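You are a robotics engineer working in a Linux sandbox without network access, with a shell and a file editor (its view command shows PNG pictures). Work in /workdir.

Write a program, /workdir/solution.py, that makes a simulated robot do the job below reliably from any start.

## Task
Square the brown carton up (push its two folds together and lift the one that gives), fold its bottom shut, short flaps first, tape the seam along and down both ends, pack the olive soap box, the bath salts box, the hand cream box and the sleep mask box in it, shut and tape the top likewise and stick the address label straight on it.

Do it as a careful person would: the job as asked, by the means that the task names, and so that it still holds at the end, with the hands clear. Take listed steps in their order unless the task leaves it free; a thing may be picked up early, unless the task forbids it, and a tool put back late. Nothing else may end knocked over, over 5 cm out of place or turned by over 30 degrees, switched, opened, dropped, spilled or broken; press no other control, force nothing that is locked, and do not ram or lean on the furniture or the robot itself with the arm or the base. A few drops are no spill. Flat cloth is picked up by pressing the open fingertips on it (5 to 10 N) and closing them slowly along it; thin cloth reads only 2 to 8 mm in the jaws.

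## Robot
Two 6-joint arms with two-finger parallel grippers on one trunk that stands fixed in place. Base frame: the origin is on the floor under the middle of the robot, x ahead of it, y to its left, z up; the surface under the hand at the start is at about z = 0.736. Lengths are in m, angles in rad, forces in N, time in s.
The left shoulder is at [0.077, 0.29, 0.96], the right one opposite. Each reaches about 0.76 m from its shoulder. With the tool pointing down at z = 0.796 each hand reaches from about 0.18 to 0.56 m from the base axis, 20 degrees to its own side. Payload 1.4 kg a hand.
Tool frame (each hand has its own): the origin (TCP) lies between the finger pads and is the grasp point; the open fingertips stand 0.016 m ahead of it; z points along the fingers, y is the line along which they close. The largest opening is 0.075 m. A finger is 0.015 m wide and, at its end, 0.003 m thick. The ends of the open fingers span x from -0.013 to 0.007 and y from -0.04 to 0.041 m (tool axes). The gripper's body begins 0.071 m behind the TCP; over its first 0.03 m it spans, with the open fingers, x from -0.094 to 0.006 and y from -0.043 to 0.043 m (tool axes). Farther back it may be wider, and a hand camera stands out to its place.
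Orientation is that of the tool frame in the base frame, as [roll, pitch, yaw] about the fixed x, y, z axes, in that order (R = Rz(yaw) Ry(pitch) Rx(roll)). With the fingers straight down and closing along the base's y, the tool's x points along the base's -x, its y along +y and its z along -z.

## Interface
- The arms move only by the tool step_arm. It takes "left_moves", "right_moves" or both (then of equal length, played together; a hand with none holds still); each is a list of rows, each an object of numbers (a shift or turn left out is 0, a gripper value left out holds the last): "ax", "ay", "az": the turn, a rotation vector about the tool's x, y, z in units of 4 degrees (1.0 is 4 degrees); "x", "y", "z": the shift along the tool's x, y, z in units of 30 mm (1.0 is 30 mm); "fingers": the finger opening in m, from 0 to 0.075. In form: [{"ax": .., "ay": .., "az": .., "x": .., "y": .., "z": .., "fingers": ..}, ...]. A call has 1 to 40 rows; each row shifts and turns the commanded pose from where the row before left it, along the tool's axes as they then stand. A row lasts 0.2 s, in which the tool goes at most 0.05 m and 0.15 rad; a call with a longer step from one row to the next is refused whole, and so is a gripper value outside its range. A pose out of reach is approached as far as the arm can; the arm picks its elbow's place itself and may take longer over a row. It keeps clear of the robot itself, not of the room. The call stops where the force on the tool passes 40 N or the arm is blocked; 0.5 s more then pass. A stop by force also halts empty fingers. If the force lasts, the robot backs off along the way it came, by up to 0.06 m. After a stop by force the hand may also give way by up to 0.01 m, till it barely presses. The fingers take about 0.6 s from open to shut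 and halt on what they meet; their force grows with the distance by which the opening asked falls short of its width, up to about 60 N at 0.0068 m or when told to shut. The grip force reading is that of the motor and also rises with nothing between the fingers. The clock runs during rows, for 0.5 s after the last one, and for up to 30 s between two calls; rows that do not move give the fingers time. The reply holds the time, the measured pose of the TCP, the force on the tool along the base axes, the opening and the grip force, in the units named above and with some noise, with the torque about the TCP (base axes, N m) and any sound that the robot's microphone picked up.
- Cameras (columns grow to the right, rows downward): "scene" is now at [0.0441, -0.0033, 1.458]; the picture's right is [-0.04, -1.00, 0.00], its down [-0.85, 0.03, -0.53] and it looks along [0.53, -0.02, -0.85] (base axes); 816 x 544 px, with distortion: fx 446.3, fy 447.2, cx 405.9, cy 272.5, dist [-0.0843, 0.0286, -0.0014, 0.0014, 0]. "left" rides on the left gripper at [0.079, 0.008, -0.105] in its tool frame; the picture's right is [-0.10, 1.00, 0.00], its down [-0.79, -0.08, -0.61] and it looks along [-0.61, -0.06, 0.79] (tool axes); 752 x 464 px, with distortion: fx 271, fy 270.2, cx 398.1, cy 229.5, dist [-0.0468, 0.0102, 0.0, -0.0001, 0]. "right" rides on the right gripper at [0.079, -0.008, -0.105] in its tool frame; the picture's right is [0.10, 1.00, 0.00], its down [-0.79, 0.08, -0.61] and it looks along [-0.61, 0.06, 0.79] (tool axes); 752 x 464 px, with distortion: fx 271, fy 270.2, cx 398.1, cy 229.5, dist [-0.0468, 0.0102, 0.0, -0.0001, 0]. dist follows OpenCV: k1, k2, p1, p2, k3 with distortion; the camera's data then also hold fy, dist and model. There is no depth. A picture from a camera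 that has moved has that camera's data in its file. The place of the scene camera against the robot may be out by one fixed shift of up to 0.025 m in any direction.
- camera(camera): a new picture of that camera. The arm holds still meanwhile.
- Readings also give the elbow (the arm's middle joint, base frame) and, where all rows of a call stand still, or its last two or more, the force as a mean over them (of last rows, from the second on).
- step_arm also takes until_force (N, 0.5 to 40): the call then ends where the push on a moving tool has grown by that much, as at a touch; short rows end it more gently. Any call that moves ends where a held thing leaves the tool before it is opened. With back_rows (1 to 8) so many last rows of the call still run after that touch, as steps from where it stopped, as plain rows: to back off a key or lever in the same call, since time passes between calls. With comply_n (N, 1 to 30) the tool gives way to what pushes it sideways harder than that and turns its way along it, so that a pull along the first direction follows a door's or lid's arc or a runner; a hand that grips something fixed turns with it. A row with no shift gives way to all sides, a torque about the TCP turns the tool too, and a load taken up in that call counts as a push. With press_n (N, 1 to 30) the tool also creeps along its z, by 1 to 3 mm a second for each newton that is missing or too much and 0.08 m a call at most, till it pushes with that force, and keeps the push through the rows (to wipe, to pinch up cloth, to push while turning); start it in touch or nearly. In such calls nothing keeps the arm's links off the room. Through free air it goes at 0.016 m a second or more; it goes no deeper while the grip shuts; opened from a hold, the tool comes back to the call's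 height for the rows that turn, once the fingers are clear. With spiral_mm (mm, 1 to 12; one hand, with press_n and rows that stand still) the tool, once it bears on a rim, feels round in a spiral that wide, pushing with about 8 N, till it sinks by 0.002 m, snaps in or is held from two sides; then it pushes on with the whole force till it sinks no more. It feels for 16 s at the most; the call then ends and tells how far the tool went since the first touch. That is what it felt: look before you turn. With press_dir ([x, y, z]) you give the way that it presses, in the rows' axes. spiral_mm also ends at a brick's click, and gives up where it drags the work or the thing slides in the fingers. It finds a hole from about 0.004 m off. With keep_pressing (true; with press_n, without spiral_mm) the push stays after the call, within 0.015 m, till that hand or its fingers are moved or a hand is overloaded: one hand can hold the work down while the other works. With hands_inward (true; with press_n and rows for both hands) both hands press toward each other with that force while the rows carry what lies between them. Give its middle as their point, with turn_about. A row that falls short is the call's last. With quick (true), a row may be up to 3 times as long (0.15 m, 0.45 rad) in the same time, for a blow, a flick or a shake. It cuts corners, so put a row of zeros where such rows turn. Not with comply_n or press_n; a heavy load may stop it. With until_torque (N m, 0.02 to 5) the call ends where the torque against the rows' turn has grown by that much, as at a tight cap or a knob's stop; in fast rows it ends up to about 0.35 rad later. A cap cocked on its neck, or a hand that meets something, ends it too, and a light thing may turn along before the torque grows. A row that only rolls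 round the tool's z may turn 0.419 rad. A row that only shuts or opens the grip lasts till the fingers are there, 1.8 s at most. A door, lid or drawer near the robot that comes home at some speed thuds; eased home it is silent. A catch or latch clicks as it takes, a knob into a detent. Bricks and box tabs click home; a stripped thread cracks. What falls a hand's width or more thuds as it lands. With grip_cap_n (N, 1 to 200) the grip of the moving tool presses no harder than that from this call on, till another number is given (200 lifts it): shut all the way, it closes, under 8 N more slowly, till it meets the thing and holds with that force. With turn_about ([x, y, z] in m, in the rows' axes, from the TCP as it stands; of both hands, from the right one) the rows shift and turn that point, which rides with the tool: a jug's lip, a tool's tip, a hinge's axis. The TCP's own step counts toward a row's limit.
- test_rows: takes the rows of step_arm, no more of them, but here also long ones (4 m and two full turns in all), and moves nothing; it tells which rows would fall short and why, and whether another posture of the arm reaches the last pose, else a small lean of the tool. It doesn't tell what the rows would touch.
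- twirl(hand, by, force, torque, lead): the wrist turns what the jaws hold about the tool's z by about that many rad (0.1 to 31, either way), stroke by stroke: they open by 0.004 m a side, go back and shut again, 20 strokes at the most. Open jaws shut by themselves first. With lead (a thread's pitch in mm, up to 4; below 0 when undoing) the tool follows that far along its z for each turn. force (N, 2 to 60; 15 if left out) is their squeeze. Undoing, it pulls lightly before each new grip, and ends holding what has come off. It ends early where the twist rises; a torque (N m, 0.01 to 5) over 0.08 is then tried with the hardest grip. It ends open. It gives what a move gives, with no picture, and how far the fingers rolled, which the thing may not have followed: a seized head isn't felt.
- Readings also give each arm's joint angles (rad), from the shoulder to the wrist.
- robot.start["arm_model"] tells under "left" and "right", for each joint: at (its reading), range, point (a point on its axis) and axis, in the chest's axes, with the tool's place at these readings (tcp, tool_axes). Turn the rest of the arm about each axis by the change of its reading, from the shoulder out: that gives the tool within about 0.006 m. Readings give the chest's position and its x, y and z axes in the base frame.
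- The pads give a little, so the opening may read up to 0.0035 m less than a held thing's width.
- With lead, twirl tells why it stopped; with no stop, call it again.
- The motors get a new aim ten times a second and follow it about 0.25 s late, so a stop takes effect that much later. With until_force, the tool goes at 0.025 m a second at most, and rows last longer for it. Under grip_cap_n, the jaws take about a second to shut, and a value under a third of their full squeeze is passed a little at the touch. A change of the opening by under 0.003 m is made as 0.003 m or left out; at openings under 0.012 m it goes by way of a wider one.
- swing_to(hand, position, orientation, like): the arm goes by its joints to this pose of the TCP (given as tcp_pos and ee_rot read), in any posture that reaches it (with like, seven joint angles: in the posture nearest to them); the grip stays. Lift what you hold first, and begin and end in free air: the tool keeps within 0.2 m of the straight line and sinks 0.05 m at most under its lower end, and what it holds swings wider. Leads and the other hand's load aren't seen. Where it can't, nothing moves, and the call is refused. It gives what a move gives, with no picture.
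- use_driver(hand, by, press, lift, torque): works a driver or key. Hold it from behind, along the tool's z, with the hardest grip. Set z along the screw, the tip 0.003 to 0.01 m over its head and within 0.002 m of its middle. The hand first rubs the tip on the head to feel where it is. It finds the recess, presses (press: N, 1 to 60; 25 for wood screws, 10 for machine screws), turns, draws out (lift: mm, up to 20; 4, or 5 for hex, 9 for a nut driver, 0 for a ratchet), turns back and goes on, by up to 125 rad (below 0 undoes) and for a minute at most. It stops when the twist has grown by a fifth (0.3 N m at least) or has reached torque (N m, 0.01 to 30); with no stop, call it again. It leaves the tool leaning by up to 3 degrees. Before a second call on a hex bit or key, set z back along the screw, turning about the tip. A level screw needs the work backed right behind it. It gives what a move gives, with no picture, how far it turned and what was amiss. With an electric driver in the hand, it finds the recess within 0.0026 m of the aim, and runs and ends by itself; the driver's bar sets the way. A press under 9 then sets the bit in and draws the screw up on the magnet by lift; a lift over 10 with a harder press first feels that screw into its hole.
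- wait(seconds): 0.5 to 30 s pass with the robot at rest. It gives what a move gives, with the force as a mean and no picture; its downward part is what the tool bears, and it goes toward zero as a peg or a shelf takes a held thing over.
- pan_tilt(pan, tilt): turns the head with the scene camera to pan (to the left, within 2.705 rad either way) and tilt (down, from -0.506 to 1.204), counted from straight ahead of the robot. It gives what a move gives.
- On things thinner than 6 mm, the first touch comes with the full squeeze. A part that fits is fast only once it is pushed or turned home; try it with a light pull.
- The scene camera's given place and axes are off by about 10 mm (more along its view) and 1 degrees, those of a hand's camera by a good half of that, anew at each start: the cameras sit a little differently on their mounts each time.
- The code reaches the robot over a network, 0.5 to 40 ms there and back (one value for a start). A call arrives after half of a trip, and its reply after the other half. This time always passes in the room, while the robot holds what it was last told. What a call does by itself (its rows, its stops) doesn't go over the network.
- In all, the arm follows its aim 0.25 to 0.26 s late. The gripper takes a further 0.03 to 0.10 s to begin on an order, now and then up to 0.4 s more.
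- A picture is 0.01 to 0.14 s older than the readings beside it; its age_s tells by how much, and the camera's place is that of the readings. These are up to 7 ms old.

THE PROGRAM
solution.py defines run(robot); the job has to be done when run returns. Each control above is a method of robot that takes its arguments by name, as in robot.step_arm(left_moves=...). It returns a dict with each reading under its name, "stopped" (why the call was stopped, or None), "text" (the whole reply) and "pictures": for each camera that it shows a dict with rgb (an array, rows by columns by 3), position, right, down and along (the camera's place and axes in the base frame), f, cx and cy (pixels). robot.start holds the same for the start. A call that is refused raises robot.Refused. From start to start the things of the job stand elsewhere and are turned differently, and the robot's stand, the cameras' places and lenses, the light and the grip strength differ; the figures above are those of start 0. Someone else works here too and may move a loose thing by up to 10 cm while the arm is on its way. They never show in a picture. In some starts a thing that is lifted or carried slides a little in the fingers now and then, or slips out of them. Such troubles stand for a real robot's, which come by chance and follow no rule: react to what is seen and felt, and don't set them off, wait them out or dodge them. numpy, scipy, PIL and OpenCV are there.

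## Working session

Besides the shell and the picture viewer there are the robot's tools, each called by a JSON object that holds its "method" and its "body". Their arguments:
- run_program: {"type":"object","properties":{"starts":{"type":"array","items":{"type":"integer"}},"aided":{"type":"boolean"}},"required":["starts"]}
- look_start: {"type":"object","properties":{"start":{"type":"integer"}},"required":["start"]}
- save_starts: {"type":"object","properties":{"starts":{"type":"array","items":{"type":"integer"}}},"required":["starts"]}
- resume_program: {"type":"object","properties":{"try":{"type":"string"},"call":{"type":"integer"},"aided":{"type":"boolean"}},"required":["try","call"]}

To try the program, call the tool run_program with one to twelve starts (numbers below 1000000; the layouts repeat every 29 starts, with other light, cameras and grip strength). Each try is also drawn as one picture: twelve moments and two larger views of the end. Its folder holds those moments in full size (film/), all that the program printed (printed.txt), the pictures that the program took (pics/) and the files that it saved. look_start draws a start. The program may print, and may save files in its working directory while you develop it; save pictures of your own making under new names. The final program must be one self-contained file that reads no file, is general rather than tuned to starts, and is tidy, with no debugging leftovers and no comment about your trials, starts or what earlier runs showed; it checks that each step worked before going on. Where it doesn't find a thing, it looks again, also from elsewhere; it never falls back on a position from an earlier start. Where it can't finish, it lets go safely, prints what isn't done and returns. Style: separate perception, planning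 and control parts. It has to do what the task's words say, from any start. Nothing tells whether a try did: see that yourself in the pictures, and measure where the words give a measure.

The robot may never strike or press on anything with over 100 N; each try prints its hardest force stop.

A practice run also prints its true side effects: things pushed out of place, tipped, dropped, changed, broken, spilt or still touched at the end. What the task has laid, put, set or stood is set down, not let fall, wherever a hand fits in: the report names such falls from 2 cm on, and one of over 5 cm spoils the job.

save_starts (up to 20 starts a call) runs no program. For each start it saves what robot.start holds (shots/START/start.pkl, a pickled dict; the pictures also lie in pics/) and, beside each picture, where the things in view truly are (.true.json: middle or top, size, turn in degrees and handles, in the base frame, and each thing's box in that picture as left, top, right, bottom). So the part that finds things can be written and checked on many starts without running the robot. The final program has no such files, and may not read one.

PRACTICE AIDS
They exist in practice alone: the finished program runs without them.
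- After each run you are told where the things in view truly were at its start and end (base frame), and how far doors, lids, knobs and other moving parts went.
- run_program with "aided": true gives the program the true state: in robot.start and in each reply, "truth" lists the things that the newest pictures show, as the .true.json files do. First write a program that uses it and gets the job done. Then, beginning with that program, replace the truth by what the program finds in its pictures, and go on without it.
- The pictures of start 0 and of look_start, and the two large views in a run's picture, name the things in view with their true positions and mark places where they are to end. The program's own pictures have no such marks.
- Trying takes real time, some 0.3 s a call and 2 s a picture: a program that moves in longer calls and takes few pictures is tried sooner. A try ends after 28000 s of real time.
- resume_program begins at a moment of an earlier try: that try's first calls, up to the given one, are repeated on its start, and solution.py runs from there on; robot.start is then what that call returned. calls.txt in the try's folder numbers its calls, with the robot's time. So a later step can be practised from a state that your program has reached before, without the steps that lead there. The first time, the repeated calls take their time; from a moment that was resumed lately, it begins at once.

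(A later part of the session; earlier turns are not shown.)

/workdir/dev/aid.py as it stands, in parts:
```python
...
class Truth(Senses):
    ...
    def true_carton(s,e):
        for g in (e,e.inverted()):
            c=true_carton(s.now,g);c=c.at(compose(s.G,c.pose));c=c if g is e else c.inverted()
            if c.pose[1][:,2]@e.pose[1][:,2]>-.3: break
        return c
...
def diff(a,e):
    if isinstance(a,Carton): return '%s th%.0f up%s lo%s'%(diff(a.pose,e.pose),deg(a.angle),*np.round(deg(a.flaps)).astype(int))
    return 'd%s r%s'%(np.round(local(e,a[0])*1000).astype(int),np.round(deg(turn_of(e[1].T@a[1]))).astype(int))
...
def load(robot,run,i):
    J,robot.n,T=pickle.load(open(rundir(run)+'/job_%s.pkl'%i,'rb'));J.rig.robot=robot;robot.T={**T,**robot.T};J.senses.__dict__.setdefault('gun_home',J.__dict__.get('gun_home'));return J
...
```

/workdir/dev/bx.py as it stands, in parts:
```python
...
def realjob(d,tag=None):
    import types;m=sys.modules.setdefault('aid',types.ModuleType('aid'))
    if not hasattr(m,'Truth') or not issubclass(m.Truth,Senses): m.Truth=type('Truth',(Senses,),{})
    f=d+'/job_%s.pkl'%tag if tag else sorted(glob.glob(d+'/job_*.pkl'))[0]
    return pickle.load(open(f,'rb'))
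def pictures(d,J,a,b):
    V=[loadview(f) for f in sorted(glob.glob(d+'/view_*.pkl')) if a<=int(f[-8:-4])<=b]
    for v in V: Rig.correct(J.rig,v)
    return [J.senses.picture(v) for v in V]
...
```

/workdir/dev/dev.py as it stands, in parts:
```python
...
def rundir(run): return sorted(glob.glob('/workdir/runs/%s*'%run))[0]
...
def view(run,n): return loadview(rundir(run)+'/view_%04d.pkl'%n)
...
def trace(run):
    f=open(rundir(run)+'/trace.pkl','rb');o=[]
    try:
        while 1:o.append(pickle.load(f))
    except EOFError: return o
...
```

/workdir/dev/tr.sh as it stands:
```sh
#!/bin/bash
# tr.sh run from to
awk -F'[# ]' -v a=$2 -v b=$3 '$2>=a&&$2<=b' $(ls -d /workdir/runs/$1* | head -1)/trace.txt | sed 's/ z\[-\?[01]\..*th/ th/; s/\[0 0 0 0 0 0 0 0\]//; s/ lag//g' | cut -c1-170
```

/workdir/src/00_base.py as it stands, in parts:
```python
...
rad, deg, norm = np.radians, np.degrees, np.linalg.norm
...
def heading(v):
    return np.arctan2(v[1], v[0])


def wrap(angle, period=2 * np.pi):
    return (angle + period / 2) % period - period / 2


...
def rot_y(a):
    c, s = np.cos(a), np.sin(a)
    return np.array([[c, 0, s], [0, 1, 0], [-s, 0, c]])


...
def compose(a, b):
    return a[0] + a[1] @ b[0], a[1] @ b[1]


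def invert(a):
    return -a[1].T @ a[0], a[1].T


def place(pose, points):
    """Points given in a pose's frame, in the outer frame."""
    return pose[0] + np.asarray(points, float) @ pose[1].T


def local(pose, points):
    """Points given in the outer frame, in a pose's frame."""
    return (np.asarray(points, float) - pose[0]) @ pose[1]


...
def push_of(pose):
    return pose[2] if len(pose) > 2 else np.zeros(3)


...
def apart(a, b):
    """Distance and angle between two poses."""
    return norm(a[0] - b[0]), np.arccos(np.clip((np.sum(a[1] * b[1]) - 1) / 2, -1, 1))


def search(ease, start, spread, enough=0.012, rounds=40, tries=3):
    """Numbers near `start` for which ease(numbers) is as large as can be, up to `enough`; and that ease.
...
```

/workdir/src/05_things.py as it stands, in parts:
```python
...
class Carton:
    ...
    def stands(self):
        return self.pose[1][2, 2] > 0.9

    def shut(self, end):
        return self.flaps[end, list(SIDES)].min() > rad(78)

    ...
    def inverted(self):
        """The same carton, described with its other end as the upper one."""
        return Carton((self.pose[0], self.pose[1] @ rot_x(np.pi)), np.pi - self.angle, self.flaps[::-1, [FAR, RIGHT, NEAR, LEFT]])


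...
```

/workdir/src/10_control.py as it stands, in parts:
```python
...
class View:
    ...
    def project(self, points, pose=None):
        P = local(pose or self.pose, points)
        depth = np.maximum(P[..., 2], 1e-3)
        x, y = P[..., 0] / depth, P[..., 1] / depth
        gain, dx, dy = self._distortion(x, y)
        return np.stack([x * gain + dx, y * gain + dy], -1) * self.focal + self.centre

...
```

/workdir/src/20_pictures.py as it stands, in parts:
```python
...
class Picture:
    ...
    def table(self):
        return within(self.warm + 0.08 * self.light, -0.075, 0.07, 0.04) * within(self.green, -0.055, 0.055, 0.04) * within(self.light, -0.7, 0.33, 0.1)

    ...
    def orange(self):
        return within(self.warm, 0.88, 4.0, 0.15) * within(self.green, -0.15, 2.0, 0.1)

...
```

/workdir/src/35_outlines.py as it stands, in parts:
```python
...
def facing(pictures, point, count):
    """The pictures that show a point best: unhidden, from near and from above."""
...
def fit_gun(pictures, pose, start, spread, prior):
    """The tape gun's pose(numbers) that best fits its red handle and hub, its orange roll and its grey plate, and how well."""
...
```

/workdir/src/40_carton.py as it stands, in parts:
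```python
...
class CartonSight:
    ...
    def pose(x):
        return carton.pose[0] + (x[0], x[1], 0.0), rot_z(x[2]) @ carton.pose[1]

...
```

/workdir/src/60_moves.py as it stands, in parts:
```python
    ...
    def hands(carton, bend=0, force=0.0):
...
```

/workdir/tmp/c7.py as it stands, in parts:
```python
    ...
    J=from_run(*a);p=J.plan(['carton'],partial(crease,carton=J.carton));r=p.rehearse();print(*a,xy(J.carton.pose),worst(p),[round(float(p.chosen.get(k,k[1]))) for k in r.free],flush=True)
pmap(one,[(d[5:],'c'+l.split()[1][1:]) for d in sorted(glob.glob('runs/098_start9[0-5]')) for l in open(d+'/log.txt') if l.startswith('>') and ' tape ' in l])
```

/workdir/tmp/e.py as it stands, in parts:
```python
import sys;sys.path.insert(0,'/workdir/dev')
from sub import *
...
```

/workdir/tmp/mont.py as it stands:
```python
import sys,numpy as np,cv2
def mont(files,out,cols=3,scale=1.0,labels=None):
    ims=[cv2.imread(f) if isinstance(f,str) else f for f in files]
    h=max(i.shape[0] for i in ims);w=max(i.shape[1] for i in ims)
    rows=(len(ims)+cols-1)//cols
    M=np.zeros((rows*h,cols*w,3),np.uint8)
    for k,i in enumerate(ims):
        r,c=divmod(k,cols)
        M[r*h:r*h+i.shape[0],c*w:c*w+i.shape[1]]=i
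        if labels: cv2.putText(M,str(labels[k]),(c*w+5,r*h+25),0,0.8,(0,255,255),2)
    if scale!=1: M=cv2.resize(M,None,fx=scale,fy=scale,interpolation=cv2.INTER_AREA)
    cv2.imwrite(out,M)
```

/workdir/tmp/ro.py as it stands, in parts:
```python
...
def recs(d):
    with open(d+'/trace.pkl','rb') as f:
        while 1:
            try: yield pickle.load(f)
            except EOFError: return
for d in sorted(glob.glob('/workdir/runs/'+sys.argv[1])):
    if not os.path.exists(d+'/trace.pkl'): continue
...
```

```bash
cd /workdir && bash dev/tr.sh 105_start119 326 336 | cut -c1-190;  bash dev/tr.sh 105_start119 399 416 | cut -c1-190; grep -n 'def find_gun_grip' -A32 src/35_outlines.py; grep -n 'def gun_' -A22 src/35_outlines.py | head -60
```

```text
#326 gun_grip d[2 0 0] r[0 -1 0] ERR d[3 -1 -6] r[0 -3 0]
#327 run_tape:496 l[0 1 -3] P[0 0 1] w74.9 C[399 -189 867] y-64 th89 [35 87 42 86 0 0 0 0]
#328 run_tape:496 l[0 -1 0] P[0 0 1] w74.9 C[399 -189 867] y-64 th89 [35 87 42 86 0 0 0 0]
#330 carton d[0 0 1] r[0 0 1] th89 up[36 87 42 84] lo[0 0 0 0] ERR d[1 -1 -2] r[0 0 0] th-0 up[1 0 0 -2] lo[0 0 0 0] ag0.72
#331 run_tape:500 l[2 2 -4] P[-1 0 -4] w74.9 C[382 -197 873] y-63 th90 [72 89 42 89 0 0 0 0]
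#332 run_tape:501 l[16 7 22] P[0 -6 -17] w36.3 C[392 -195 871] y-60 th89 [39 88 57 87 0 0 6 0]
#333 perform:157 l[15 -3 13] P[-2 1 0] w35.5 r[-13 7 -10] P[1 -1 3] w21.8 C[398 -204 867] y-60 th89 [39 87 40 87 0 0 2 0]
#336 perform:157 l[1 0 0] P[0 0 0] w60.5 C[398 -204 867] y-60 th89 [39 87 40 87 0 0 2 0]
#399 carton d[1 0 1] r[0 0 0] th89 up[39 86 36 84] lo[0 0 0 0] ERR d[1 -1 -2] r[0 0 0] th-0 up[0 -1 -6 -2] lo[-1 0 -1 0] ag0.71
#400 run_tape:500 l[-3 1 -5] P[-1 1 -4] w74.9 C[403 -193 867] y-63 th90 [57 88 56 88 0 0 1 0]
#401 run_tape:501 l[-6 3 5] P[1 -2 -14] w34.3 C[404 -192 867] y-63 th90 [90 90 90 90 0 0 2 0]
#403 carton d[2 -2 1] r[0 1 1] th90 up[90 90 90 90] lo[0 0 0 0] ERR d[3 -4 -1] r[0 1 1] th-0 up[0 0 0 0] lo[-1 0 -2 0] ag0.89
#404 run_tape:505 r[-2 3 -5] P[1 0 0] w21.8 C[404 -192 867] y-63 th90 [90 90 90 90 1 0 2 0]
#405 run_tape:505 r[-2 1 -1] P[1 1 -1] w21.8 C[404 -192 867] y-63 th90 [90 90 90 90 1 0 2 0]
#406 run_tape:505 r[2 0 0] P[0 0 0] w21.8 C[404 -192 867] y-63 th90 [90 90 90 90 1 0 2 0]
#407 run_tape:506 l[-6 3 5] P[3 -5 -14] w34.3 r[-1 6 5] P[-2 4 -1] w21.8 C[404 -192 867] y-63 th90 [90 90 90 90 1 0 2 0]
#408 run_tape:507 r[-3 6 -4] P[-3 3 1] w21.8 C[404 -192 867] y-63 th90 [90 90 90 90 1 0 2 0]
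#409 run_tape:509 r[-1 1 0] P[-2 3 1] w21.8 C[404 -192 867] y-63 th90 [90 90 90 90 1 0 2 0]
#410 run_tape:510 l[-6 4 5] P[1 -2 -14] w34.3 r[2 -1 0] P[0 0 0] w21.8 C[404 -192 867] y-63 th90 [90 90 90 90 1 0 2 0]
#411 run_tape:512 r[3 0 3] P[0 0 -1] w21.8 C[404 -192 867] y-63 th90 [90 90 90 90 1 0 2 0]
#412 run_tape:512 r[3 0 3] P[0 0 -1] w21.8 C[404 -192 867] y-63 th90 [90 90 90 90 1 0 2 0]
#413 run_tape:513 r[2 0 8] P[1 1 -9] w21.8 C[404 -192 867] y-63 th90 [90 90 90 90 1 0 2 0]
#414 run_tape:514 r[9 -11 8] P[0 1 -8] w21.8 C[404 -192 867] y-63 th90 [90 90 90 90 1 0 2 0]
#415 run_tape:516 l[-2 -1 3] P[0 0 0] w35.1 C[404 -192 867] y-63 th90 [90 90 90 90 1 0 2 0]
#416 run_tape:519 l[-1 1 -3] P[0 1 1] w0.0 C[404 -192 867] y-63 th90 [90 90 90 90 0 0 2 0]
142:def find_gun_grip(pictures, hand, grip):
143-    """The hand's pose on the gun that it holds, which may have slid and tipped between the fingers; or None."""
144-    gun, quality = fit_gun(pictures, lambda x: compose(hand, compose((vec(x[0], 0.0, x[1]), rot_y(x[2])), invert(grip))),
145-                           np.zeros(3), (0.005, 0.003, 0.08), 0.3)
146-    return compose(invert(gun), hand) if quality > 0.45 else None
147-
148-
149-def find_rectangle(grid, inside, around, half):
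150-    """The pose in a level grid of the rectangle that best holds one mask and is ringed by another, and how well, up to 2."""
151-    pitch = grid[1, 0, 0] - grid[0, 0, 0]
152-    steps = np.arange(-int(norm(half) / pitch) - 6, int(norm(half) / pitch) + 7) * pitch
153-    offsets = np.stack(np.meshgrid(steps, steps, [0.0], indexing="ij"), -1)[:, :, 0]
154-    fits = []
155-    for yaw in rad(np.arange(-90, 90, 3)):
156-        beyond = (np.abs(offsets @ rot_z(yaw)) - half)[..., :2].max(-1)
157-        scores = sum(cv2.filter2D(np.float32(mask), -1, np.float32(kernel / kernel.sum()))
158-                     for mask, kernel in ((inside, beyond < 0), (around, (beyond > 0) & (beyond < 0.022))))
159-        fits.append(((peak(grid, scores), rot_z(yaw)), scores.max()))
160-    return max(fits, key=lambda one: one[1])
161-
162-
163-def fit_label(pictures, guess, spread=(0.008, 0.008, 0.0005, 0.08)):
164-    """The label's pose near a guess, with the spread of its x, y, z and turn; or None."""
165-    def pose(x):
166-        return guess[0] + x[:3], guess[1] @ rot_z(x[3])
167-
168-    sights = [(picture, 2 * cv2.morphologyEx(picture.white(), cv2.MORPH_CLOSE, np.ones((11, 11))) - 1, [0])
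169-              for picture in facing(pictures, guess[0], 4)]
170-    x, quality = fit_outline(lambda x: [corners((pose(x), LABEL_HALF))], sights, [np.zeros(4)], spread, 0.002)
171-    return pose(x) if quality > 0.4 else None
172-
173-
174-def find_label(pictures, table):
```

```bash
cd /workdir && sed -n 60,250p src/10_control.py
```

```text
            raise Unfinished("the robot refused: %s" % refusal) from None
        if "left_tcp_pos" in reply:
            self.reading = reply
        return reply

    def read_pose(self, hand):
        return (np.array(self.reading[hand + "_tcp_pos"]),
                Rotation.from_euler("xyz", self.reading[hand + "_ee_rot"]).as_matrix())

    def read_joints(self, hand):
        coarse = np.array(self.reading[hand + "_joint angles"])[[0, 1, 3, 4, 5, 6]]
        fine = NOMINAL[hand].joints(self.read_pose(hand))
        return fine if np.abs(fine - coarse).max() < 0.02 else coarse

    def torques(self, hand):
        """What loads the motors, from how far they are off their commands."""
        return STIFFNESS * np.clip(self.read_joints(hand) - NOMINAL[hand].joints(self.sent[hand]), -0.4, 0.4)

    def joints(self, hand):
        return self.arm[hand].from_reading(self.read_joints(hand)) + GIVE * self.torques(hand)

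    def pose(self, hand):
        return self.arm[hand].forward(self.joints(hand))

    def width(self, hand):
        return self.reading[hand + "_grip_width"]

    def where(self, hand):
        """The place of the hand's working point."""
        return place(self.pose(hand), self.load[hand].point)

    def lag(self, hand):
        """Where the working point is, less where it was aimed."""
        return self.where(hand) - place(self.aim[hand], self.load[hand].point)

    def push(self, hand):
        """The force that the working point exerts, from the motors' loads."""
        arm, q, load = self.arm[hand], self.joints(hand), self.load[hand]
        torques = -self.torques(hand) - STIFFNESS * self.lead[hand] - load.weight * arm.jacobian(q, load.centre)[2]
        trust = 1 / vec(0.4, 0.6, 0.5, 0.07, 0.07, 0.07)
        return np.linalg.lstsq(arm.jacobian(q, load.point).T * trust[:, None], torques * trust, rcond=None)[0]

    def look(self, name="scene"):
        picture = self.call("camera", camera=name)["pictures"][name]
        view = View(name, picture, {hand: self.read_joints(hand) for hand in HANDS},
                    {hand: GIVE * self.torques(hand) for hand in HANDS}, {hand: self.width(hand) for hand in HANDS})
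        self.correct(view)
        return view

    def correct(self, view, hands=HANDS):
        """Give a view the true poses of its camera and of the hands."""
        for hand in hands:
            q = self.arm[hand].from_reading(view.q[hand]) + view.give[hand]
            view.hands[hand] = self.arm[hand].forward(q)
            if hands is HANDS:
                view.balls[hand] = self.arm[hand].balls(q, view.widths[hand])
        mount = self.mount[view.name]
        view.pose = compose(view.told, (mount[:3], turn(mount[3:])))
        if view.name != "scene":
            view.pose = compose(view.hands[view.name], compose(invert(NOMINAL[view.name].forward(view.q[view.name])), view.pose))

    def turn_head(self, pan, tilt):
        self.call("pan_tilt", pan=float(pan), tilt=float(tilt))

    def wait(self, seconds):
        self.call("wait", seconds=float(seconds))

    def _commands(self, hand, poses):
        """What to command for these true poses, with the lead that overcomes each joint's friction."""
        arm = self.arm[hand]
        before, lead, commands, leads = arm.joints(self.aim[hand]), self.lead[hand], [], []
        for pose in poses:
            q = arm.joints(pose)
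            friction = vec(0.005, 0.006, 0.009, 0.009, 0.007, 0.006)
            friction[1] += 0.0011 * abs(arm.gravity_torques(q)[1])
            lead = np.clip(lead + 3.0 * (q - before), -friction, friction)
            wanted = arm.to_reading(q) + lead + self.trim[hand] + arm.strain(q, self.load[hand], push_of(pose))
            wanted[2] = max(wanted[2], 0.3)
            commands.append(NOMINAL[hand].forward(np.clip(wanted, JOINT_MIN + 0.003, JOINT_MAX - 0.003)))
            leads.append(lead)
            before = q
        return commands, leads

    def anchor(self, hand):
        """Make the robot's commanded pose known again, where the hand now is."""
        self.aim[hand], self.lead[hand], self.trim[hand] = self.pose(hand), np.zeros(6), np.zeros(6)
        command = self._commands(hand, [self.aim[hand]])[0][0]
        try:
            self.call("swing_to", hand=hand, position=command[0].tolist(), like=self.reading[hand + "_joint angles"],
                      orientation=Rotation.from_matrix(command[1]).as_euler("xyz").tolist())
            self.sent[hand] = command
        except Unfinished:
            self.sent[hand] = self.read_pose(hand)

    def relax(self):
        """Stop pushing on anything, and forget the loads that are gone."""
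        for hand in HANDS:
            self.aim[hand], self.trim[hand] = self.pose(hand), np.zeros(6)
        self.move(hold=10, **self.aim)
        self.load = {hand: load if self.width(hand) > load.least else Load() for hand, load in self.load.items()}

    def follow(self, paths, fingers=None, hold=0, late=False, **options):
        """Play a pose per row for each hand named. The fingers go to their openings at once, or `late` on the way."""
        count = max(len(path) for path in paths.values()) + hold
        paths = {hand: list(path) + [path[-1]] * (count - len(path)) for hand, path in paths.items()}
        plans = {hand: self._commands(hand, path) for hand, path in paths.items()}
        steps = []
        for i in range(count):
            ends = {hand: (plan[0][i - 1] if i else self.sent[hand], plan[0][i]) for hand, plan in plans.items()}
            parts = int(max(np.max(np.divide(apart(*pair), (0.049, 0.147))) for pair in ends.values())) + 1
            steps += [(i, {hand: blend(*pair, (k + 1) / parts) for hand, pair in ends.items()}) for k in range(parts)]
        for first in range(0, len(steps), 40):
            moves = {hand + "_moves": [] for hand in paths}
            for i, step in steps[first:first + 40]:
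                for hand, command in step.items():
                    shift, R = compose(invert(self.sent[hand]), command)
                    row = dict(zip(("x", "y", "z", "ax", "ay", "az"), np.r_[shift / 0.03, deg(turn_of(R)) / 4].tolist()))
                    if fingers and hand in fingers and (i > count - 4 or not late):
                        row["fingers"] = float(np.clip(fingers[hand], 0.0, OPEN))
                    moves[hand + "_moves"].append(row)
                    self.sent[hand], self.aim[hand], self.lead[hand] = command, paths[hand][i], plans[hand][1][i]
            reply = self.call("step_arm", **moves, **options)
            if reply["stopped"] or "out of reach" in reply["text"]:
                grazed = "left the tool" in reply["text"] and not any(self.load[hand].source for hand in paths)
                for hand in HANDS:          # a stop changes the commands of both
                    paths.setdefault(hand, [self.aim[hand]] * count)
                    self.sent[hand] = self.read_pose(hand)
                    self.anchor(hand)
                if grazed:
                    reached = np.argmin(np.sum([[apart(pose, self.aim[hand])[0] for pose in path] for hand, path in paths.items()], 0))
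                    return self.follow({hand: path[reached:] for hand, path in paths.items()}, fingers, 0, late, **options)
                raise Unfinished("an arm was stopped: %s" % (reply["stopped"] or "out of reach"))

    def move(self, step=0.03, fingers=None, hold=0, **ways):
        """Move each hand named in straight lines through its poses, the hands in step with each other."""
        ways = {hand: way if isinstance(way, list) else [way] for hand, way in ways.items()}
        legs = max(len(way) for way in ways.values())
        ways = {hand: [self.aim[hand]] + way + [way[-1]] * (legs - len(way)) for hand, way in ways.items()}
        limit = (min(step, self.ROW_SHIFT), min(5 * step, self.ROW_TURN))
        paths = {hand: [] for hand in ways}
        for i in range(legs):
            rows = 1 + int(max(max(*np.divide(apart(way[i], way[i + 1]), limit), norm(push_of(way[i]) - push_of(way[i + 1])) / 3)
                               for way in ways.values()))
            for hand, way in ways.items():
                paths[hand] += [blend(way[i], way[i + 1], (k + 1) / rows) for k in range(rows)]
        self.follow(paths, fingers, hold)

    def sweep(self, fingers, step=0.04, **ways):
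        """Move each hand named evenly in its joints through these joint angles: for long ways through free air.

        The fingers close only at the end, when nothing is between them any more."""
        limit = (min(step, self.ROW_SHIFT), min(5 * step, self.ROW_TURN))
        paths = {}
        for hand, way in ways.items():
            arm, path = self.arm[hand], [self.aim[hand]]
            for a, b in zip([arm.joints(self.aim[hand])] + way, way):
                dense = [arm.forward(a + (b - a) * t) for t in np.linspace(0, 1, 2 + int(np.abs(b - a).max() / 0.015))]
                for pose, following in zip(dense[1:], dense[2:]):
                    if np.max(np.divide(apart(path[-1], following), limit)) > 1:
                        path.append(pose)
                path += [dense[-1]] * 2
            paths[hand] = path[1:-1]
        self.follow(paths, fingers, late=any(opening < self.width(hand) for hand, opening in fingers.items()))

    def grip(self, most=200, **openings):
        """Set the fingers' openings; they squeeze with no more than `most` N."""
        self.follow({hand: [self.aim[hand]] * (4 if most > 60 else 7) for hand in openings}, openings, grip_cap_n=most)

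    def shortfall(self, hand, pose):
        """By how much each joint is short of a pose, as far as its range goes."""
        arm = self.arm[hand]
        return arm.from_reading(np.clip(arm.to_reading(arm.joints(pose)), JOINT_MIN, JOINT_MAX)) - self.joints(hand)

    def steer(self, hand):
        """In touch: trim the commands toward the aim, across the way that the hand pushes."""
        aim, push = self.aim[hand], push_of(self.aim[hand])
        wanted = shifted(aim, push * (self.lag(hand) @ push) / max(push @ push, 1e-9))
        self.trim[hand] = np.clip(self.trim[hand] + 0.7 * self.shortfall(hand, wanted), -0.25, 0.25)

    def settle(self, *hands, rounds=2, within=0.0015):
        """In free air: trim the commands until the hands are where they are aimed."""
        for _ in range(rounds):
            off = [hand for hand in hands if norm(self.lag(hand)) > within or apart(self.pose(hand), self.aim[hand])[1] > 0.012]
            if not off:
                return
            for hand in off:
                if norm(self.lag(hand)) > 0.006 and self.push(hand) @ unit(self.lag(hand)) < -11:
                    raise Unfinished("the %s hand has met something" % hand)
                error = self.shortfall(hand, self.aim[hand])
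                self.trim[hand], self.lead[hand] = np.clip(self.trim[hand] + error, -0.25, 0.25), self.lead[hand] + 3 * error
            self.follow({hand: [self.aim[hand]] for hand in off})
```

```bash
cd /workdir && cat > tmp/tp.py <<'E'
"stats of all tapings: flaps before the press, left lag after, sounds, shares"
import sys,glob,pickle,re;sys.path.insert(0,'/workdir/dev')
from aid import *
def recs(d):
    with open(d+'/trace.pkl','rb') as f:
        while 1:
            try: yield pickle.load(f)
            except EOFError: return
for d in sorted(sum((glob.glob('/workdir/runs/'+a) for a in sys.argv[1:]),[])):
    if not os.path.exists(d+'/trace.pkl'): continue
    R=[r for r in recs(d) if r['where'].startswith('run_tape')];groups=[]
    for r in R:
        if not groups or r['n']-groups[-1][-1]['n']>6: groups.append([])
        groups[-1].append(r)
    log=open(d+'/log.txt').read()
    for g in groups:
        k=next((i for i,r in enumerate(g) if push_of(r['aim']['left'])[2]<-11),None)
        if k is None: continue
        def C(r):
            c=true_carton(r['T']);return c if c.stands() else c.inverted()
        c0,c1,c2=C(g[k-2]),C(g[k-1]),C(g[k]);f=lambda c:'%.0f/%.0f'%tuple(deg(c.flaps[0,[0,2]]))
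        j=next((i for i,r in enumerate(g) if norm(push_of(r['aim']['right']))>1),len(g))
        snd=''.join(('S' if 'snap' in h else str(h.count('rip'))) for r in g[j:] for h in [' '.join(re.findall('heard: (.*)',r['text']))] if 'right' in r['text'] or 1)
        lag=lambda r:c2.pose[1].T@(place(r['pose']['right'],r['load']['right'].point)-place(r['aim']['right'],r['load']['right'].point))*1000
        m=re.search(r'shares (\[.*\])|Trouble.*: (.{22})',log[max(log.rfind('> #%d '%n) for n in range(g[0]['n']-30,g[0]['n'])):])
        print(d.split('/')[-1].replace('_start','_'),f(c0),f(c1),f(c2) if not c2.shut(0) else '','%.0f'%(local(c0.pose,c1.pose[0])[1]*1000),[int(lag(r)[0]) for r in g[j:j+3]],snd[:8],m and (m.group(1) or m.group(2)).replace('1.0','1').replace(' ',''))
E
python3 tmp/tp.py '098_*' '101_*' '105_*' | tr -s ' ' | sed 's/, /,/g'
```

```text
098_100 40/40 57/61 1 [-2,-3,0] 01100011 [1,1,1]
098_100 35/34 47/50 0 [-10,-11,-1] 1S000101 [1,1,1]
098_89 38/42 55/56 -0 [-3,-3,-1] 01000011 [None,1,1]
098_89 38/43 56/55 -0 [-4,-4,-1] 1S100011 [None,1,1]
098_90 39/42 54/53 -0 [-4,-4,-1] 01100011 [1,1,1]
098_90 38/42 56/55 0 [-4,-4,-1] 1S100011 [1,1,1]
098_91 38/42 53/54 1 [-4,-4,-1] 01000011 [1,1,1]
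098_91 38/42 56/56 0 [-5,-6,-1] 1S100011 [1,1,1]
098_92 39/42 55/55 -1 [-2,-2,-1] 01100011 [None,1,1]
098_92 39/42 58/57 -0 [-2,-2,-1] 1S010011 [None,1,1]
098_93 39/42 53/55 -0 [-4,-4,-1] 01000011 [1,1,1]
098_93 37/41 53/54 -0 [-4,-5,-1] 1S100011 [1,1,1]
098_94 39/41 54/57 0 [-4,-4,-1] 01100011 [1,1,1]
098_94 38/42 52/56 -0 [-4,-4,-1] 1S100011 [1,1,1]
098_95 39/41 58/58 0 [1,0,-1] 01001001 [1,1,1]
098_96 39/43 55/57 -0 [-3,-4,-1] 01100011 [1,1,1]
098_96 38/41 54/54 0 [-3,-4,-1] 1S010011 [1,1,1]
098_97 38/42 56/57 0 [-1,-2,-1] 01100011 [None,1,1]
098_98 38/42 53/53 0 [-3,-4,0] 01000011 [None,1,1]
098_98 38/42 55/57 0 [-3,-3,-1] 1S100011 [1,1,1]
098_99 39/43 52/50 0 [-4,-5,-1] 01100011 [None,1,1]
101_101 39/43 56/53 -0 [-3,-4,-1] 01000011 [1,1,1]
101_101 36/40 54/54 0 [-4,-5,-1] 1S000011 [1,1,1]
101_102 39/42 53/55 0 [-8,-8,-1] 01100011 [None,1,1]
101_102 38/42 57/57 0 [-8,-9,0] 1S100011 [None,1,1]
101_103 38/40 52/53 0 [-3,-3,-1] 01010011 [None,1,1]
101_103 38/41 52/53 0 [-2,-3,0] 1S100011 [1,1,1]
101_104 39/42 57/56 -0 [-3,-3,-1] 01100011 [1,1,1]
101_104 38/41 53/53 0 [-5,-5,-1] 1S100011 [None,1,1]
101_105 39/41 56/57 1 [-3,-3,-1] 01000011 [1,1,1]
101_105 38/41 53/54 0 [-3,-4,-1] 1S100011 [0.92,1,1]
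101_106 38/42 56/58 -1 [-5,-6,-1] 01100011 [0.75,1,1]
101_106 38/43 54/55 -0 [-5,-5,-1] 1S100011 [1,1,1]
101_107 39/42 60/61 -0 [-5,-5,-1] 01100011 [1,1,1]
101_107 38/42 55/53 0 [-5,-5,-1] 1S100011 [1,1,1]
101_108 39/42 57/56 0 [0,0,-1] 01000011 [1,1,1]
101_108 34/35 54/51 -1 [0,-1,-1] 1S000011 [None,1,1]
101_109 39/42 57/57 1 [-2,-3,-1] 01010011 [1,1,1]
101_109 38/42 54/54 0 [-2,-2,-1] 1S100011 [1,1,1]
101_110 38/42 55/56 -1 [-5,-5,-1] 01000011 [1,1,1]
101_110 38/42 57/56 0 [-5,-5,-1] 1S100011 [1,1,1]
101_111 39/42 52/56 0 [0,0,-1] 01100011 [1,1,1]
101_111 37/41 53/56 0 [0,0,-1] 1S100011 [None,1,1]
101_112 39/43 53/55 0 [-2,-2,-1] 01000011 [1,1,1]
101_112 38/42 55/56 -0 [-2,-3,-1] 1S100011 [1,1,1]
105_114 39/42 54/54 -0 [-4,-5,-1] 01000011 [1,1,1]
105_114 38/42 53/54 -0 [-4,-5,-1] 1S100011 [1,1,1]
105_115 39/42 52/55 -0 [-6,-6,-1] 01101001 [None,1,1]
105_115 38/40 53/53 -0 [-5,-6,-1] 1S100012 [1,1,1]
105_118 38/42 58/58 -0 [-18,-19,-10] 0000001 therighthandhassli
105_118 53/53 64/64 -0 [-4,-4,0] 01000011 [None,1,1]
105_118 47/44 63/61 -0 [-3,-4,-1] 1S100011 [None,1,1]
105_119 35/42 72/42 39/57 -19 [] thelefthandhasslip
105_119 39/42 57/56 -0 [-6,-6,-1] 010000S1 [0.17,1,1]
105_121 39/42 60/59 0 [-2,-3,-1] 01100011 [None,1,1]
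105_121 37/42 61/54 -1 [-3,-3,0] 1S100011 [None,1,1]
105_124 39/43 57/54 -0 [-4,-5,-1] 01100011 [1,1,1]
105_124 38/42 55/55 -0 [-4,-4,-1] 1S000011 [None,1,1]
105_144 39/42 55/57 -0 [-4,-5,-1] 01000011 [1,1,1]
105_144 38/42 56/55 -0 [-6,-6,-2] 1S010011 [1,1,1]
105_148 39/42 55/56 -0 [-3,-4,-1] 01000011 [1,1,1]
105_148 38/42 55/56 0 [-6,-6,-1] 1S000011 [1,1,1]
105_150 39/42 52/55 -0 [-3,-3,-1] 01100011 [None,1,1]
105_150 38/42 55/55 -0 [-3,-3,0] 1S100011 [1,1,1]
105_179 47/47 63/65 -0 [-2,-3,-1] 01010011 [None,1,1]
105_179 47/46 62/62 0 [-2,-2,-1] 1S100011 [1,1,1]
```

```bash
cd /workdir && grep -n 'heard' runs/105_start150/log.txt | tr '\n' ' ' | sed 's/[0-9]*: *#/#/g; s/heard: //g'; echo; grep -n -A12 '> #.* tape' runs/105_start118/log.txt | head -12 | cut -c1-200; grep -n 'gun_grip' runs/105_start118/trace.txt; n=$(grep -m1 'gun_grip' runs/105_start118/trace.txt | sed 's/#\([0-9]*\).*/\1/'); bash dev/tr.sh 105_start118 $((n+5)) $((n+24)) | cut -c1-170
```

```text
#231 rip #232 rip #236 rip #237 rip #242 rip #243 rip, rip #244 rip #246 rip #250 rip #251 rip #253 snap #662 rip #663 snap, rip #664 rip #668 rip #669 rip #674 rip #675 rip, rip #676 rip #678 rip #682 rip #683 rip #684 snap, rip #685 rip, snap 
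9:> #204 tape (0.53 -0.18 -51) 
10-  #238 heard: rip
11-  #241 heard: rip
12-Trouble with shutting and taping the bottom: the right hand has slipped or is caught.
13:> #277 tape (0.52 -0.17 -50) 
14-  #305 heard: rip
15-  #310 heard: rip
16-  #311 heard: rip
17-  #316 heard: rip, rip
18-  #317 heard: rip, rip
19-  #318 heard: rip
20-  #320 heard: rip
167:#219 gun_grip d[1 0 0] r[0 -1 0] ERR d[3 3 -4] r[0 -2 0]
219:#293 gun_grip d[0 0 0] r[0 0 0] ERR d[3 0 -5] r[0 -1 0]
604:#753 gun_grip d[0 0 1] r[0 -1 0] ERR d[3 0 -6] r[0 -2 0]
#224 carton d[-1 1 1] r[0 0 0] th89 up[38 87 42 86] lo[0 0 0 0] ERR d[2 2 -2] r[0 0 0] th-0 up[0 0 0 -2] lo[1 0 -1 0] ag0.91
#225 run_tape:500 l[1 -1 -4] P[0 0 -4] w75.0 C[529 -185 872] y-51 th89 [58 88 58 88 0 0 0 0]
#226 run_tape:501 l[-1 -1 6] P[1 -1 -13] w35.0 C[529 -185 872] y-51 th89 [90 90 90 90 0 0 0 0]
#228 carton d[-1 -1 2] r[1 0 1] th89 up[90 90 90 90] lo[0 0 0 0] ERR d[1 0 -2] r[0 0 1] th-1 up[0 0 0 0] lo[0 0 0 0] ag0.95
#229 run_tape:505 r[2 -3 0] P[0 0 0] w21.7 C[529 -185 872] y-51 th89 [90 90 90 90 0 0 0 0]
#230 run_tape:505 r[1 0 2] P[0 0 0] w21.7 C[529 -185 872] y-51 th89 [90 90 90 90 0 0 0 0]
#231 run_tape:505 r[-2 -1 -1] P[0 0 0] w21.7 C[529 -185 872] y-51 th89 [90 90 90 90 0 0 0 0]
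#232 run_tape:506 l[6 -8 6] P[0 0 -11] w35.0 r[-16 11 0] P[-2 3 0] w21.7 C[519 -172 872] y-50 th89 [90 90 90 90 0 0 0 0]
#233 run_tape:507 r[-12 16 -3] P[-2 2 0] w21.7 C[519 -172 872] y-50 th89 [90 90 90 90 0 0 0 0]
#234 run_tape:509 r[-7 8 1] P[-2 3 0] w21.7 C[515 -169 872] y-50 th89 [90 90 90 90 0 0 0 0]
#235 run_tape:510 l[5 -7 6] P[-1 2 -11] w35.0 r[2 1 3] P[0 0 0] w21.7 C[515 -169 872] y-50 th89 [90 90 90 90 0 0 0 0]
#236 run_tape:512 r[2 0 1] P[0 0 -1] w21.7 C[515 -169 872] y-50 th89 [90 90 90 90 0 0 0 0]
#237 run_tape:512 r[4 0 2] P[-1 -1 -1] w21.7 C[515 -169 872] y-50 th89 [90 90 90 90 0 0 0 0]
#238 run_tape:513 r[2 -21 -32] P[-2 1 -2] w21.7 C[515 -169 872] y-50 th89 [90 90 90 90 0 0 0 0]
#239 perform:157 l[6 -6 10] P[-1 2 0] w35.0 r[1 -1 -2] P[0 0 0] w21.7 C[515 -169 872] y-50 th89 [83 89 82 89 0 0 0 0]
#240 perform:157 l[6 -7 11] P[-1 2 0] w60.1 C[515 -169 872] y-50 th89 [81 89 79 89 0 0 0 0]
#241 back_off:816 l[-1 0 2] P[0 0 0] w60.1 C[514 -166 872] y-50 th89 [53 88 53 88 0 0 0 0]
#242 put_back:822 r[0 2 2] P[0 0 0] w21.7 C[514 -166 872] y-50 th89 [53 88 53 88 0 0 0 0]
#243 put_back:822 r[1 -3 -3] P[0 0 0] w21.7 C[514 -166 872] y-50 th89 [53 88 53 88 0 0 0 0]
```

```bash
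cd /workdir && sed -n 1,40p src/35_outlines.py; sed -n 98,141p src/35_outlines.py; grep -h gun_grip runs/10[15]_*/trace.txt runs/098_*/trace.txt | sed 's/.*gun_grip //' | awk '{print}' | sed 's/d\[//g; s/\] r\[0 /|/g; s/ 0\]//g; s/ ERR / E/' | tr '\n' ';'
```

```text
# ======================================================================================
# Perception: the goods, the tape gun and the label, by their outlines
# ======================================================================================

def covered(view, image, parts):
    """The sum of an image over the outline of some convex parts, given by their corners."""
    outlines = [np.clip(view.project(part), -500, 1500) for part in parts]
    pixels = np.vstack(outlines)
    (x0, y0), (x1, y1) = np.maximum(pixels.min(0), 0).astype(int), np.maximum(pixels.max(0) + 2, 0).astype(int)
    window = image[y0:y1, x0:x1]
    mask = np.zeros(window.shape, np.uint8)
    for outline in outlines if mask.size else ():
        cv2.fillConvexPoly(mask, cv2.convexHull(np.int32(8 * (outline - (x0, y0)) + 0.5)), 1, shift=3)
    return float(np.vdot(window, mask))


def facing(pictures, point, count):
    """The pictures that show a point best: unhidden, from near and from above."""
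    def worth(picture):
        view, away = picture.view, picture.view.pose[0] - point
        shown = sample(picture.open, view.project(point + 0.03 * CORNERS)).mean()
        return (shown * max(unit(away)[2], 0.2)) ** 2 * view.focal[0] / max(norm(away), 0.3)

    return sorted((picture for picture in pictures if worth(picture) > 0), key=worth, reverse=True)[:count]


def fit_outline(shape, sights, starts, spread, prior=0.01):
    """The numbers at which the parts shape(numbers) cover the most evidence, and the mean evidence under them.

    A sight is a picture, its evidence from -1 to 1, and the keys of the parts that this is about."""
    def sums(x, images):
        parts = shape(x)
        return vec(*(covered(picture.view, image, [parts[k] for k in which]) for (picture, _, which), image in zip(sights, images)))

    if not sights:
        return starts[0], -1.0
    evidence, shown = [picture.open * image for picture, image, _ in sights], [picture.open for picture, _, _ in sights]
    areas = sums(starts[0], shown) + 200
        numbers, quality = fit_outline(lambda numbers: [corners(box(numbers))], sights, starts, (0.012, 0.012, 0.5, 0.0 if known else 0.06, 0))
        place_is_taken = bool(known) and table.clearance(box(numbers)[0][0][None])[0] < 0
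        return numbers, quality - 0.1 * place_is_taken

    numbers, quality = max(map(fit, spot_goods(name, pictures, table)), key=lambda one: one[1], default=(None, 0.0))
    if quality < 0.23:
        return None
    if known and known[0][1][:, 0] @ rot_z(numbers[2])[:, 0] < 0:
        numbers[2] += np.pi
    return box(numbers)


def fit_gun(pictures, pose, start, spread, prior):
    """The tape gun's pose(numbers) that best fits its red handle and hub, its orange roll and its grey plate, and how well."""
    sights, plate_up = [], pose(start)[1][2, 2] < -0.9
    for picture in facing(pictures, pose(start)[0], 4):
        red, table = picture.red(), picture.table()
        coloured, hub_shows = np.maximum(red, picture.orange()), local(pose(start), picture.view.pose[0])[2] > 0.04
        sights += [(picture, 1.4 * coloured - 0.6 * table - 0.4, ["handle", "roll beside plate" if plate_up else "roll"]),
                   (picture, 1.7 * red - 0.3 * table - 0.7, ["handle", "hub"] if hub_shows else ["handle"])]
        sights += [(picture, 1 - 2 * np.maximum(red, picture.board()) - 1.3 * table, ["plate"])] if plate_up else []
    x, quality = fit_outline(lambda x: {name: place(pose(x), part) for name, part in GUN_PARTS.items()}, sights, [start], spread, prior)
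    return pose(x), quality


def find_gun(pictures, table):
    """The pose of the tape gun as it lies on the table, on its plate or else on its hub; or None."""
    grid = plan_grid(0.005, table.height + 2 * GUN_HEIGHT)
    red, orange = (plan_view(pictures, mask, grid) * (table.inset(grid) > -0.1) for mask in (Picture.red, Picture.orange))
    hub = peak(grid, cv2.GaussianBlur(red, (0, 0), 4) * cv2.GaussianBlur(orange, (0, 0), 9))
    handle = HANDLE[0][0] + np.outer(np.linspace(-0.06, 0.06, 20), X)

    def fit(side, hub_shown):
        def pose(x):
            return holding(vec(x[0], x[1], table.height + GUN_HEIGHT), rot_z(x[2]) @ side, hub_shown)

        start = max(((*hub[:2], yaw) for yaw in rad(np.arange(0, 360, 4))),
                    key=lambda x: sample(red, (place(pose(x), handle) - grid[0, 0])[:, 1::-1] / 0.005).sum())
        return fit_gun(pictures, pose, start, (0.01, 0.01, 0.1), 0.002)

    gun, quality = max(fit(np.eye(3), ROLL), fit(rot_x(np.pi), ROLL + 0.027 * Y), key=lambda one: one[1])
    return gun if quality > 0.42 else None


-2 0 0|2 E3 0 -4|-3;1 0 0|-2 E3 1 -7|-4;0 0 0|-1 E4 0 -11|-4;1 0 0|-1 E2 -1 -4|-2;1 0 1|-2 E4 -1 -9|-4;1 0 1|-1 E5 0 -5|-3;-2 0 0|1 E5 1 -4|-3;0 0 1|-1 E1 0 -6|-3;1 0 0|-1 E4 -1 -5|-3;0 0 0|-1 E5 1 -2|-2;1 0 1|-2 E3 -1 -10|-4;1 0 0|0 E2 -1 -3|-1;-1 0 0|0 E0 0 0|-1;1 0 0|0 E1 0 -5|-1;1 0 0|0 E3 4 -1|-2;-1 0 0|1 E4 3 -1|-2;-1 0 0|-1 E5 1 -5|-2;1 0 0|-1 E3 -1 -3|-3;0 0 0|0 E0 0 -2|-1;1 0 0|0 E1 1 -3|-2;1 0 0|-1 E3 2 -7|-2;0 0 0|-1 E5 2 -7|-1;1 0 1|-1 E4 0 -7|-3;1 0 0|-1 E6 0 -9|-3;-1 0 0|-1 E4 -1 -9|-1;0 0 1|-1 E2 -2 -10|-3;-2 0 0|1 E4 -2 -4|-3;0 0 0|-1 E7 1 -7|-2;1 0 0|-1 E3 3 -4|-2;0 0 0|0 E3 0 -5|-1;0 0 1|-1 E3 0 -6|-2;-6 0 5|5 FAILED;2 0 0|-1 E3 -1 -6|-3;1 0 0|-1 E4 0 -5|-2;1 0 0|0 E2 1 -4|-2;0 0 0|0 E2 0 -4|-2;1 0 0|-1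 E4 -2 -4|-3;0 0 0|0 E8 0 0|-1;0 0 0|1 E2 -1 0|-3;1 0 0|-1 E3 -1 -3|-2;-1 0 0|0 E5 0 -3|-1;1 0 0|0 E3 -1 2|-1;1 0 0|0 E2 3 -5|-2;0 0 0|-1 E1 0 -4|-3;1 0 0|0 E-1 2 -4|-2;0 0 0|0 E1 3 -2|-1;0 0 0|0 E0 1 -2|-2;1 0 1|-1 E1 0 -5|-3;2 0 0|-1 E4 0 -5|-3;1 0 0|-1 E4 1 -3|-2;0 0 0|0 E0 0 0|-1;1 0 1|-1 E2 2 -5|-2;0 0 0|-1 E1 0 -8|-2;-82 -19 12|-2 FAILED;0 0 0|0 E1 2 0|-1;2 0 0|-1 E0 3 1|-3;-1 0 0|0 E2 3 1|-1;1 0 0|-1 E2 -1 -2|-2;1 0 0|0 E3 -1 1|-1;-1 0 0|1 E2 2 1|0;0 0 0|0 E1 1 -1|-1;1 0 1|-2 E8 0 -5|-1;1 0 0|-1 E4 0 1|-1;1 0 0|0 E4 -1 -1|-1;0 0 0|0 E4 0 -9|-6;2 0 1|-2 E2 -1 -7|-3;1 0 1|-1 E3 -1 -4|-3;2 0 1|-1 E3 -2 -8|-3;
```

```bash
cd /workdir && cat > dev/tg.py <<'E'
"groups of trace records"
from aid import *
import re
def groups(pats,prefix,gap=6):
    for d in sorted(sum((glob.glob('/workdir/runs/'+a) for a in pats),[])):
        if not os.path.exists(d+'/trace.pkl'): continue
        G=[]
        for r in trace(d.split('/')[-1]):
            if r['where'].startswith(prefix):
                if not G or r['n']-G[-1][-1]['n']>gap: G.append([])
                G[-1].append(r)
        for g in G: yield d.split('/')[-1].replace('_start','_'),g
def C(r):
    c=true_carton(r['T']);return c if c.stands() else c.inverted()
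def lag(r,h): return (place(r['pose'][h],r['load'][h].point)-place(r['aim'][h],r['load'][h].point))*1000
E
cat > tmp/tp2.py <<'E'
import sys;sys.path.insert(0,'/workdir/dev')
from tg import *
L=[]
for n,g in groups(sys.argv[1:],'run_tape'):
    j=next((i for i,r in enumerate(g) if norm(push_of(r['aim']['right']))>1),None)
    if j is None: continue
    c0,c1=C(g[j-1]),C(g[j+2]);R=c0.pose[1];e=C(g[-1])
    L.append((deg(np.arccos(-g[j]['pose']['left'][1][2,2])),n,'T' if c0.shut(LOWER) else 'B',(g[j+2]['pose']['left'][0]-g[j-1]['pose']['left'][0])@R[:,0]*1000,local(c0.pose,c1.pose[0])[0]*1000,*local(c1.pose,e.pose[0])[:2]*1000,deg(apart(c1.pose,e.pose)[1])))
print('; '.join('%.0f %s%s L%.0f C%.0f later(%.0f,%.0f,%.0f)'%l for l in sorted(L) if abs(l[3])>2.5 or abs(l[4])>2.5 or max(map(abs,l[5:]))>8))
print('ok:',[int(l[0]) for l in sorted(L) if abs(l[3])<2.5 and abs(l[4])<2.5])
E
python3 tmp/tp2.py '09[68]_*' '101_*' '105_*'; grep -n 'def tool' -A5 src/00_base.py
```

```text
44 105_150B L-0 C-0 later(8,11,7); 44 096_70B L0 C-0 later(5,9,6); 45 098_97B L0 C-0 later(8,11,6); 45 098_89B L0 C0 later(8,12,8); 45 105_179B L0 C-0 later(5,10,6); 48 105_118B L8 C-22 later(0,0,0); 48 098_100B L11 C-9 later(-1,-0,0); 49 101_108B L6 C-2 later(-0,-0,0)
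ok: [43, 43, 43, 43, 43, 43, 43, 43, 43, 43, 43, 44, 44, 44, 44, 44, 44, 44, 44, 44, 44, 44, 44, 44, 44, 44, 44, 44, 44, 44, 44, 44, 44, 44, 44, 44, 44, 44, 44, 44, 44, 44, 44, 44, 44, 44, 44, 44, 44, 44, 44, 44, 44, 44, 44, 44, 44, 44, 44, 44, 44, 44, 44, 44, 44, 44, 44, 44, 44, 44, 44, 45, 45, 45, 45, 45, 45, 45, 45, 45, 45, 45, 45]
307:def tool(yaw=0.0, pitch=0.0, roll=0.0):
308-    """Tool rotation from degrees: pitch 0 points down and 90 level, toward the heading yaw."""
309-    return rot_z(rad(yaw)) @ rot_y(-rad(pitch)) @ DOWN @ rot_z(rad(roll))
310-
311-
312-def holding(point, R, at=TIP):
```

```bash
cd /workdir; cat > tmp/tp3.py <<'E'
import sys;sys.path.insert(0,'/workdir/dev')
from tg import *
L=[]
for n,g in groups(sys.argv[1:],'run_tape'):
    c=C(g[-1]);K=[i for i,r in enumerate(g) if push_of(r['aim']['right'])@c.pose[1][:,0]>3]
    if len(K)<5: continue
    a,b=g[K[0]-1],g[K[-1]];c0,c1=C(a),C(b);R=a['pose']['left'][1];tip=lambda r:place(r['pose']['left'],TIP)
    slip=(local(c1.pose,tip(b))-local(c0.pose,tip(a)))*1000
    L.append((deg(np.arctan2(-R[2,0],-R[2,2])),deg(np.arctan2(-R[2,1],-R[2,2])),n[4:]+('T' if c0.shut(LOWER) else 'B'),*local(c0.pose,tip(a))[:2]*1000,norm(slip[:2]),deg(wrap(heading(c1.pose[1][:,0])-heading(c0.pose[1][:,0]),2*np.pi))))
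L.sort()
print('; '.join('x%.0f y%.0f %s at%.0f,%.0f s%.0f r%.0f'%l for l in L if l[5]>3 or abs(l[6])>2))
print('ok',' '.join('%.0f/%.0f'%l[:2] for l in L if not(l[5]>3 or abs(l[6])>2)))
E
python3 tmp/tp3.py '09[68]_*' '101_*' '105_*'
```

```text
x27 y56 89B at-80,60 s2 r8; x46 y26 114B at-59,54 s3 r-0; x46 y47 179B at-82,61 s1 r6; x46 y26 96B at-57,61 s3 r0; x47 y25 93B at-48,59 s3 r-0; x47 y27 104B at-53,60 s3 r0; x47 y27 148B at-58,58 s5 r2; x47 y27 110B at-51,61 s3 r0; x47 y30 81B at-56,57 s1 r3; x47 y45 102B at-81,63 s1 r2; x47 y26 115B at-50,59 s13 r2; x47 y36 86B at-73,61 s1 r3; x47 y27 114B at-58,54 s3 r0; x47 y37 99B at-69,63 s2 r4; x47 y25 105B at-54,60 s7 r0; x48 y26 85B at-51,57 s4 r0; x48 y34 82B at-56,55 s2 r2; x48 y40 124B at-68,60 s1 r3; x48 y35 95B at-68,60 s2 r4; x49 y32 118B at-72,58 s3 r3; x50 y43 150B at-82,61 s3 r7; x51 y36 97B at-90,63 s3 r6; x51 y41 70B at-81,60 s1 r6; x52 y37 121B at-84,60 s2 r4; x52 y38 73B at-78,57 s1 r4; x57 y17 119B at-80,54 s7 r3
ok 37/48 39/47 41/50 42/40 43/44 44/37 44/40 45/40 45/43 45/37 45/47 46/35 46/30 46/38 46/35 46/38 46/37 46/42 46/27 46/35 46/33 46/30 46/27 47/29 47/28 47/31 47/31 47/33 47/31 47/34 47/27 47/31 47/26 47/29 47/26 47/26 47/31 47/32 47/28 47/31 47/31 47/33 47/38 47/34 48/36 48/38 48/30 48/30 48/35 48/29 48/33 48/30 48/36 48/33 49/35 49/32 49/33 49/39 52/46
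```

```bash
cd /workdir && cat dev/bx.py | head -30; cat > tmp/gg.py <<'E'
import sys;sys.path.insert(0,'/workdir/dev');sys.path.insert(0,'/workdir/tmp')
from aid import *
from bx import *
from mont import mont
run,n=sys.argv[1],int(sys.argv[2]);d=rundir(run);S=pickle.load(open(d+'/sense_%04d.pkl'%n,'rb'));J=realjob(d);P=pictures(J,d,S)
hand=P[0].view.hands['right'];grip=S['expected']
gun,q=fit_gun(P,lambda x: compose(hand, compose((vec(x[0], 0.0, x[1]), rot_y(x[2])), invert(grip))),np.zeros(3),(0.005,0.003,0.08),0.3)
print(q,diff(compose(invert(gun),hand),grip),[p.view.name for p in facing(P,gun[0],4)])
I=[]
for p in P:
    im=np.ascontiguousarray(p.view.rgb[...,::-1]);m=np.uint8(255*np.dstack([p.table(),p.orange(),p.red()])*(.3+.7*p.open[...,None]));m=np.ascontiguousarray(m)
    for i in(im,m):
        for k in('handle','roll','hub'): cv2.polylines(i,[cv2.convexHull(np.int32(np.clip(p.view.project(place(gun,GUN_PARTS[k])),-500,1500)))],1,(255,255,255))
        I.append(cv2.resize(i,(440,290)))
mont(I[::2]+I[1::2],'/workdir/tmp/m0.png',3,1)
E
rm -f tmp/m0.png; python3 tmp/gg.py 105_start119 269
```

```text
"test set for the goods finder: surveys and box senses of runs"
from dry import *
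import warnings;warnings.simplefilter('ignore')
def realjob(d,tag=None):
    import types;m=sys.modules.setdefault('aid',types.ModuleType('aid'))
    if not hasattr(m,'Truth') or not issubclass(m.Truth,Senses): m.Truth=type('Truth',(Senses,),{})
    f=d+'/job_%s.pkl'%tag if tag else sorted(glob.glob(d+'/job_*.pkl'))[0]
    return pickle.load(open(f,'rb'))
def pictures(d,J,a,b):
    V=[loadview(f) for f in sorted(glob.glob(d+'/view_*.pkl')) if a<=int(f[-8:-4])<=b]
    for v in V: Rig.correct(J.rig,v)
    return [J.senses.picture(v) for v in V]
def truebox(J,t):
    p=compose(J.senses.G,tpose(t));return p,np.array(t['size'])/2
def surveys(pat='08[3-9]'): return [os.path.dirname(f) for f in sorted(glob.glob('/workdir/runs/%s*/job_1.pkl'%pat))]
def senses(pat='0[78]*',kind='box'):
    return [f for f in sorted(glob.glob('/workdir/runs/%s/sense_*.pkl'%pat)) if pickle.load(open(f,'rb'))['sense']==kind and glob.glob(os.path.dirname(f)+'/job_*.pkl') and glob.glob(os.path.dirname(f)+'/view_*.pkl')]Traceback (most recent call last):
  File "/workdir/tmp/gg.py", line 5, in <module>
    run,n=sys.argv[1],int(sys.argv[2]);d=rundir(run);S=pickle.load(open(d+'/sense_%04d.pkl'%n,'rb'));J=realjob(d);P=pictures(J,d,S)
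                                                                                                                    ~~~~~~~~^^^^^^^
TypeError: pictures() missing 1 required positional argument: 'b'
```

```bash
cd /workdir && sed -i "s/J=realjob(d);P=pictures(J,d,S)/J=realjob(d)[0];P=pictures(d,J,*S['views'])/" tmp/gg.py; rm -f tmp/m0.png; python3 tmp/gg.py 105_start119 269
```

```text
0.449179068021043 d[-3  0  0] r[0 1 0] ['scene', 'left', 'right']
```

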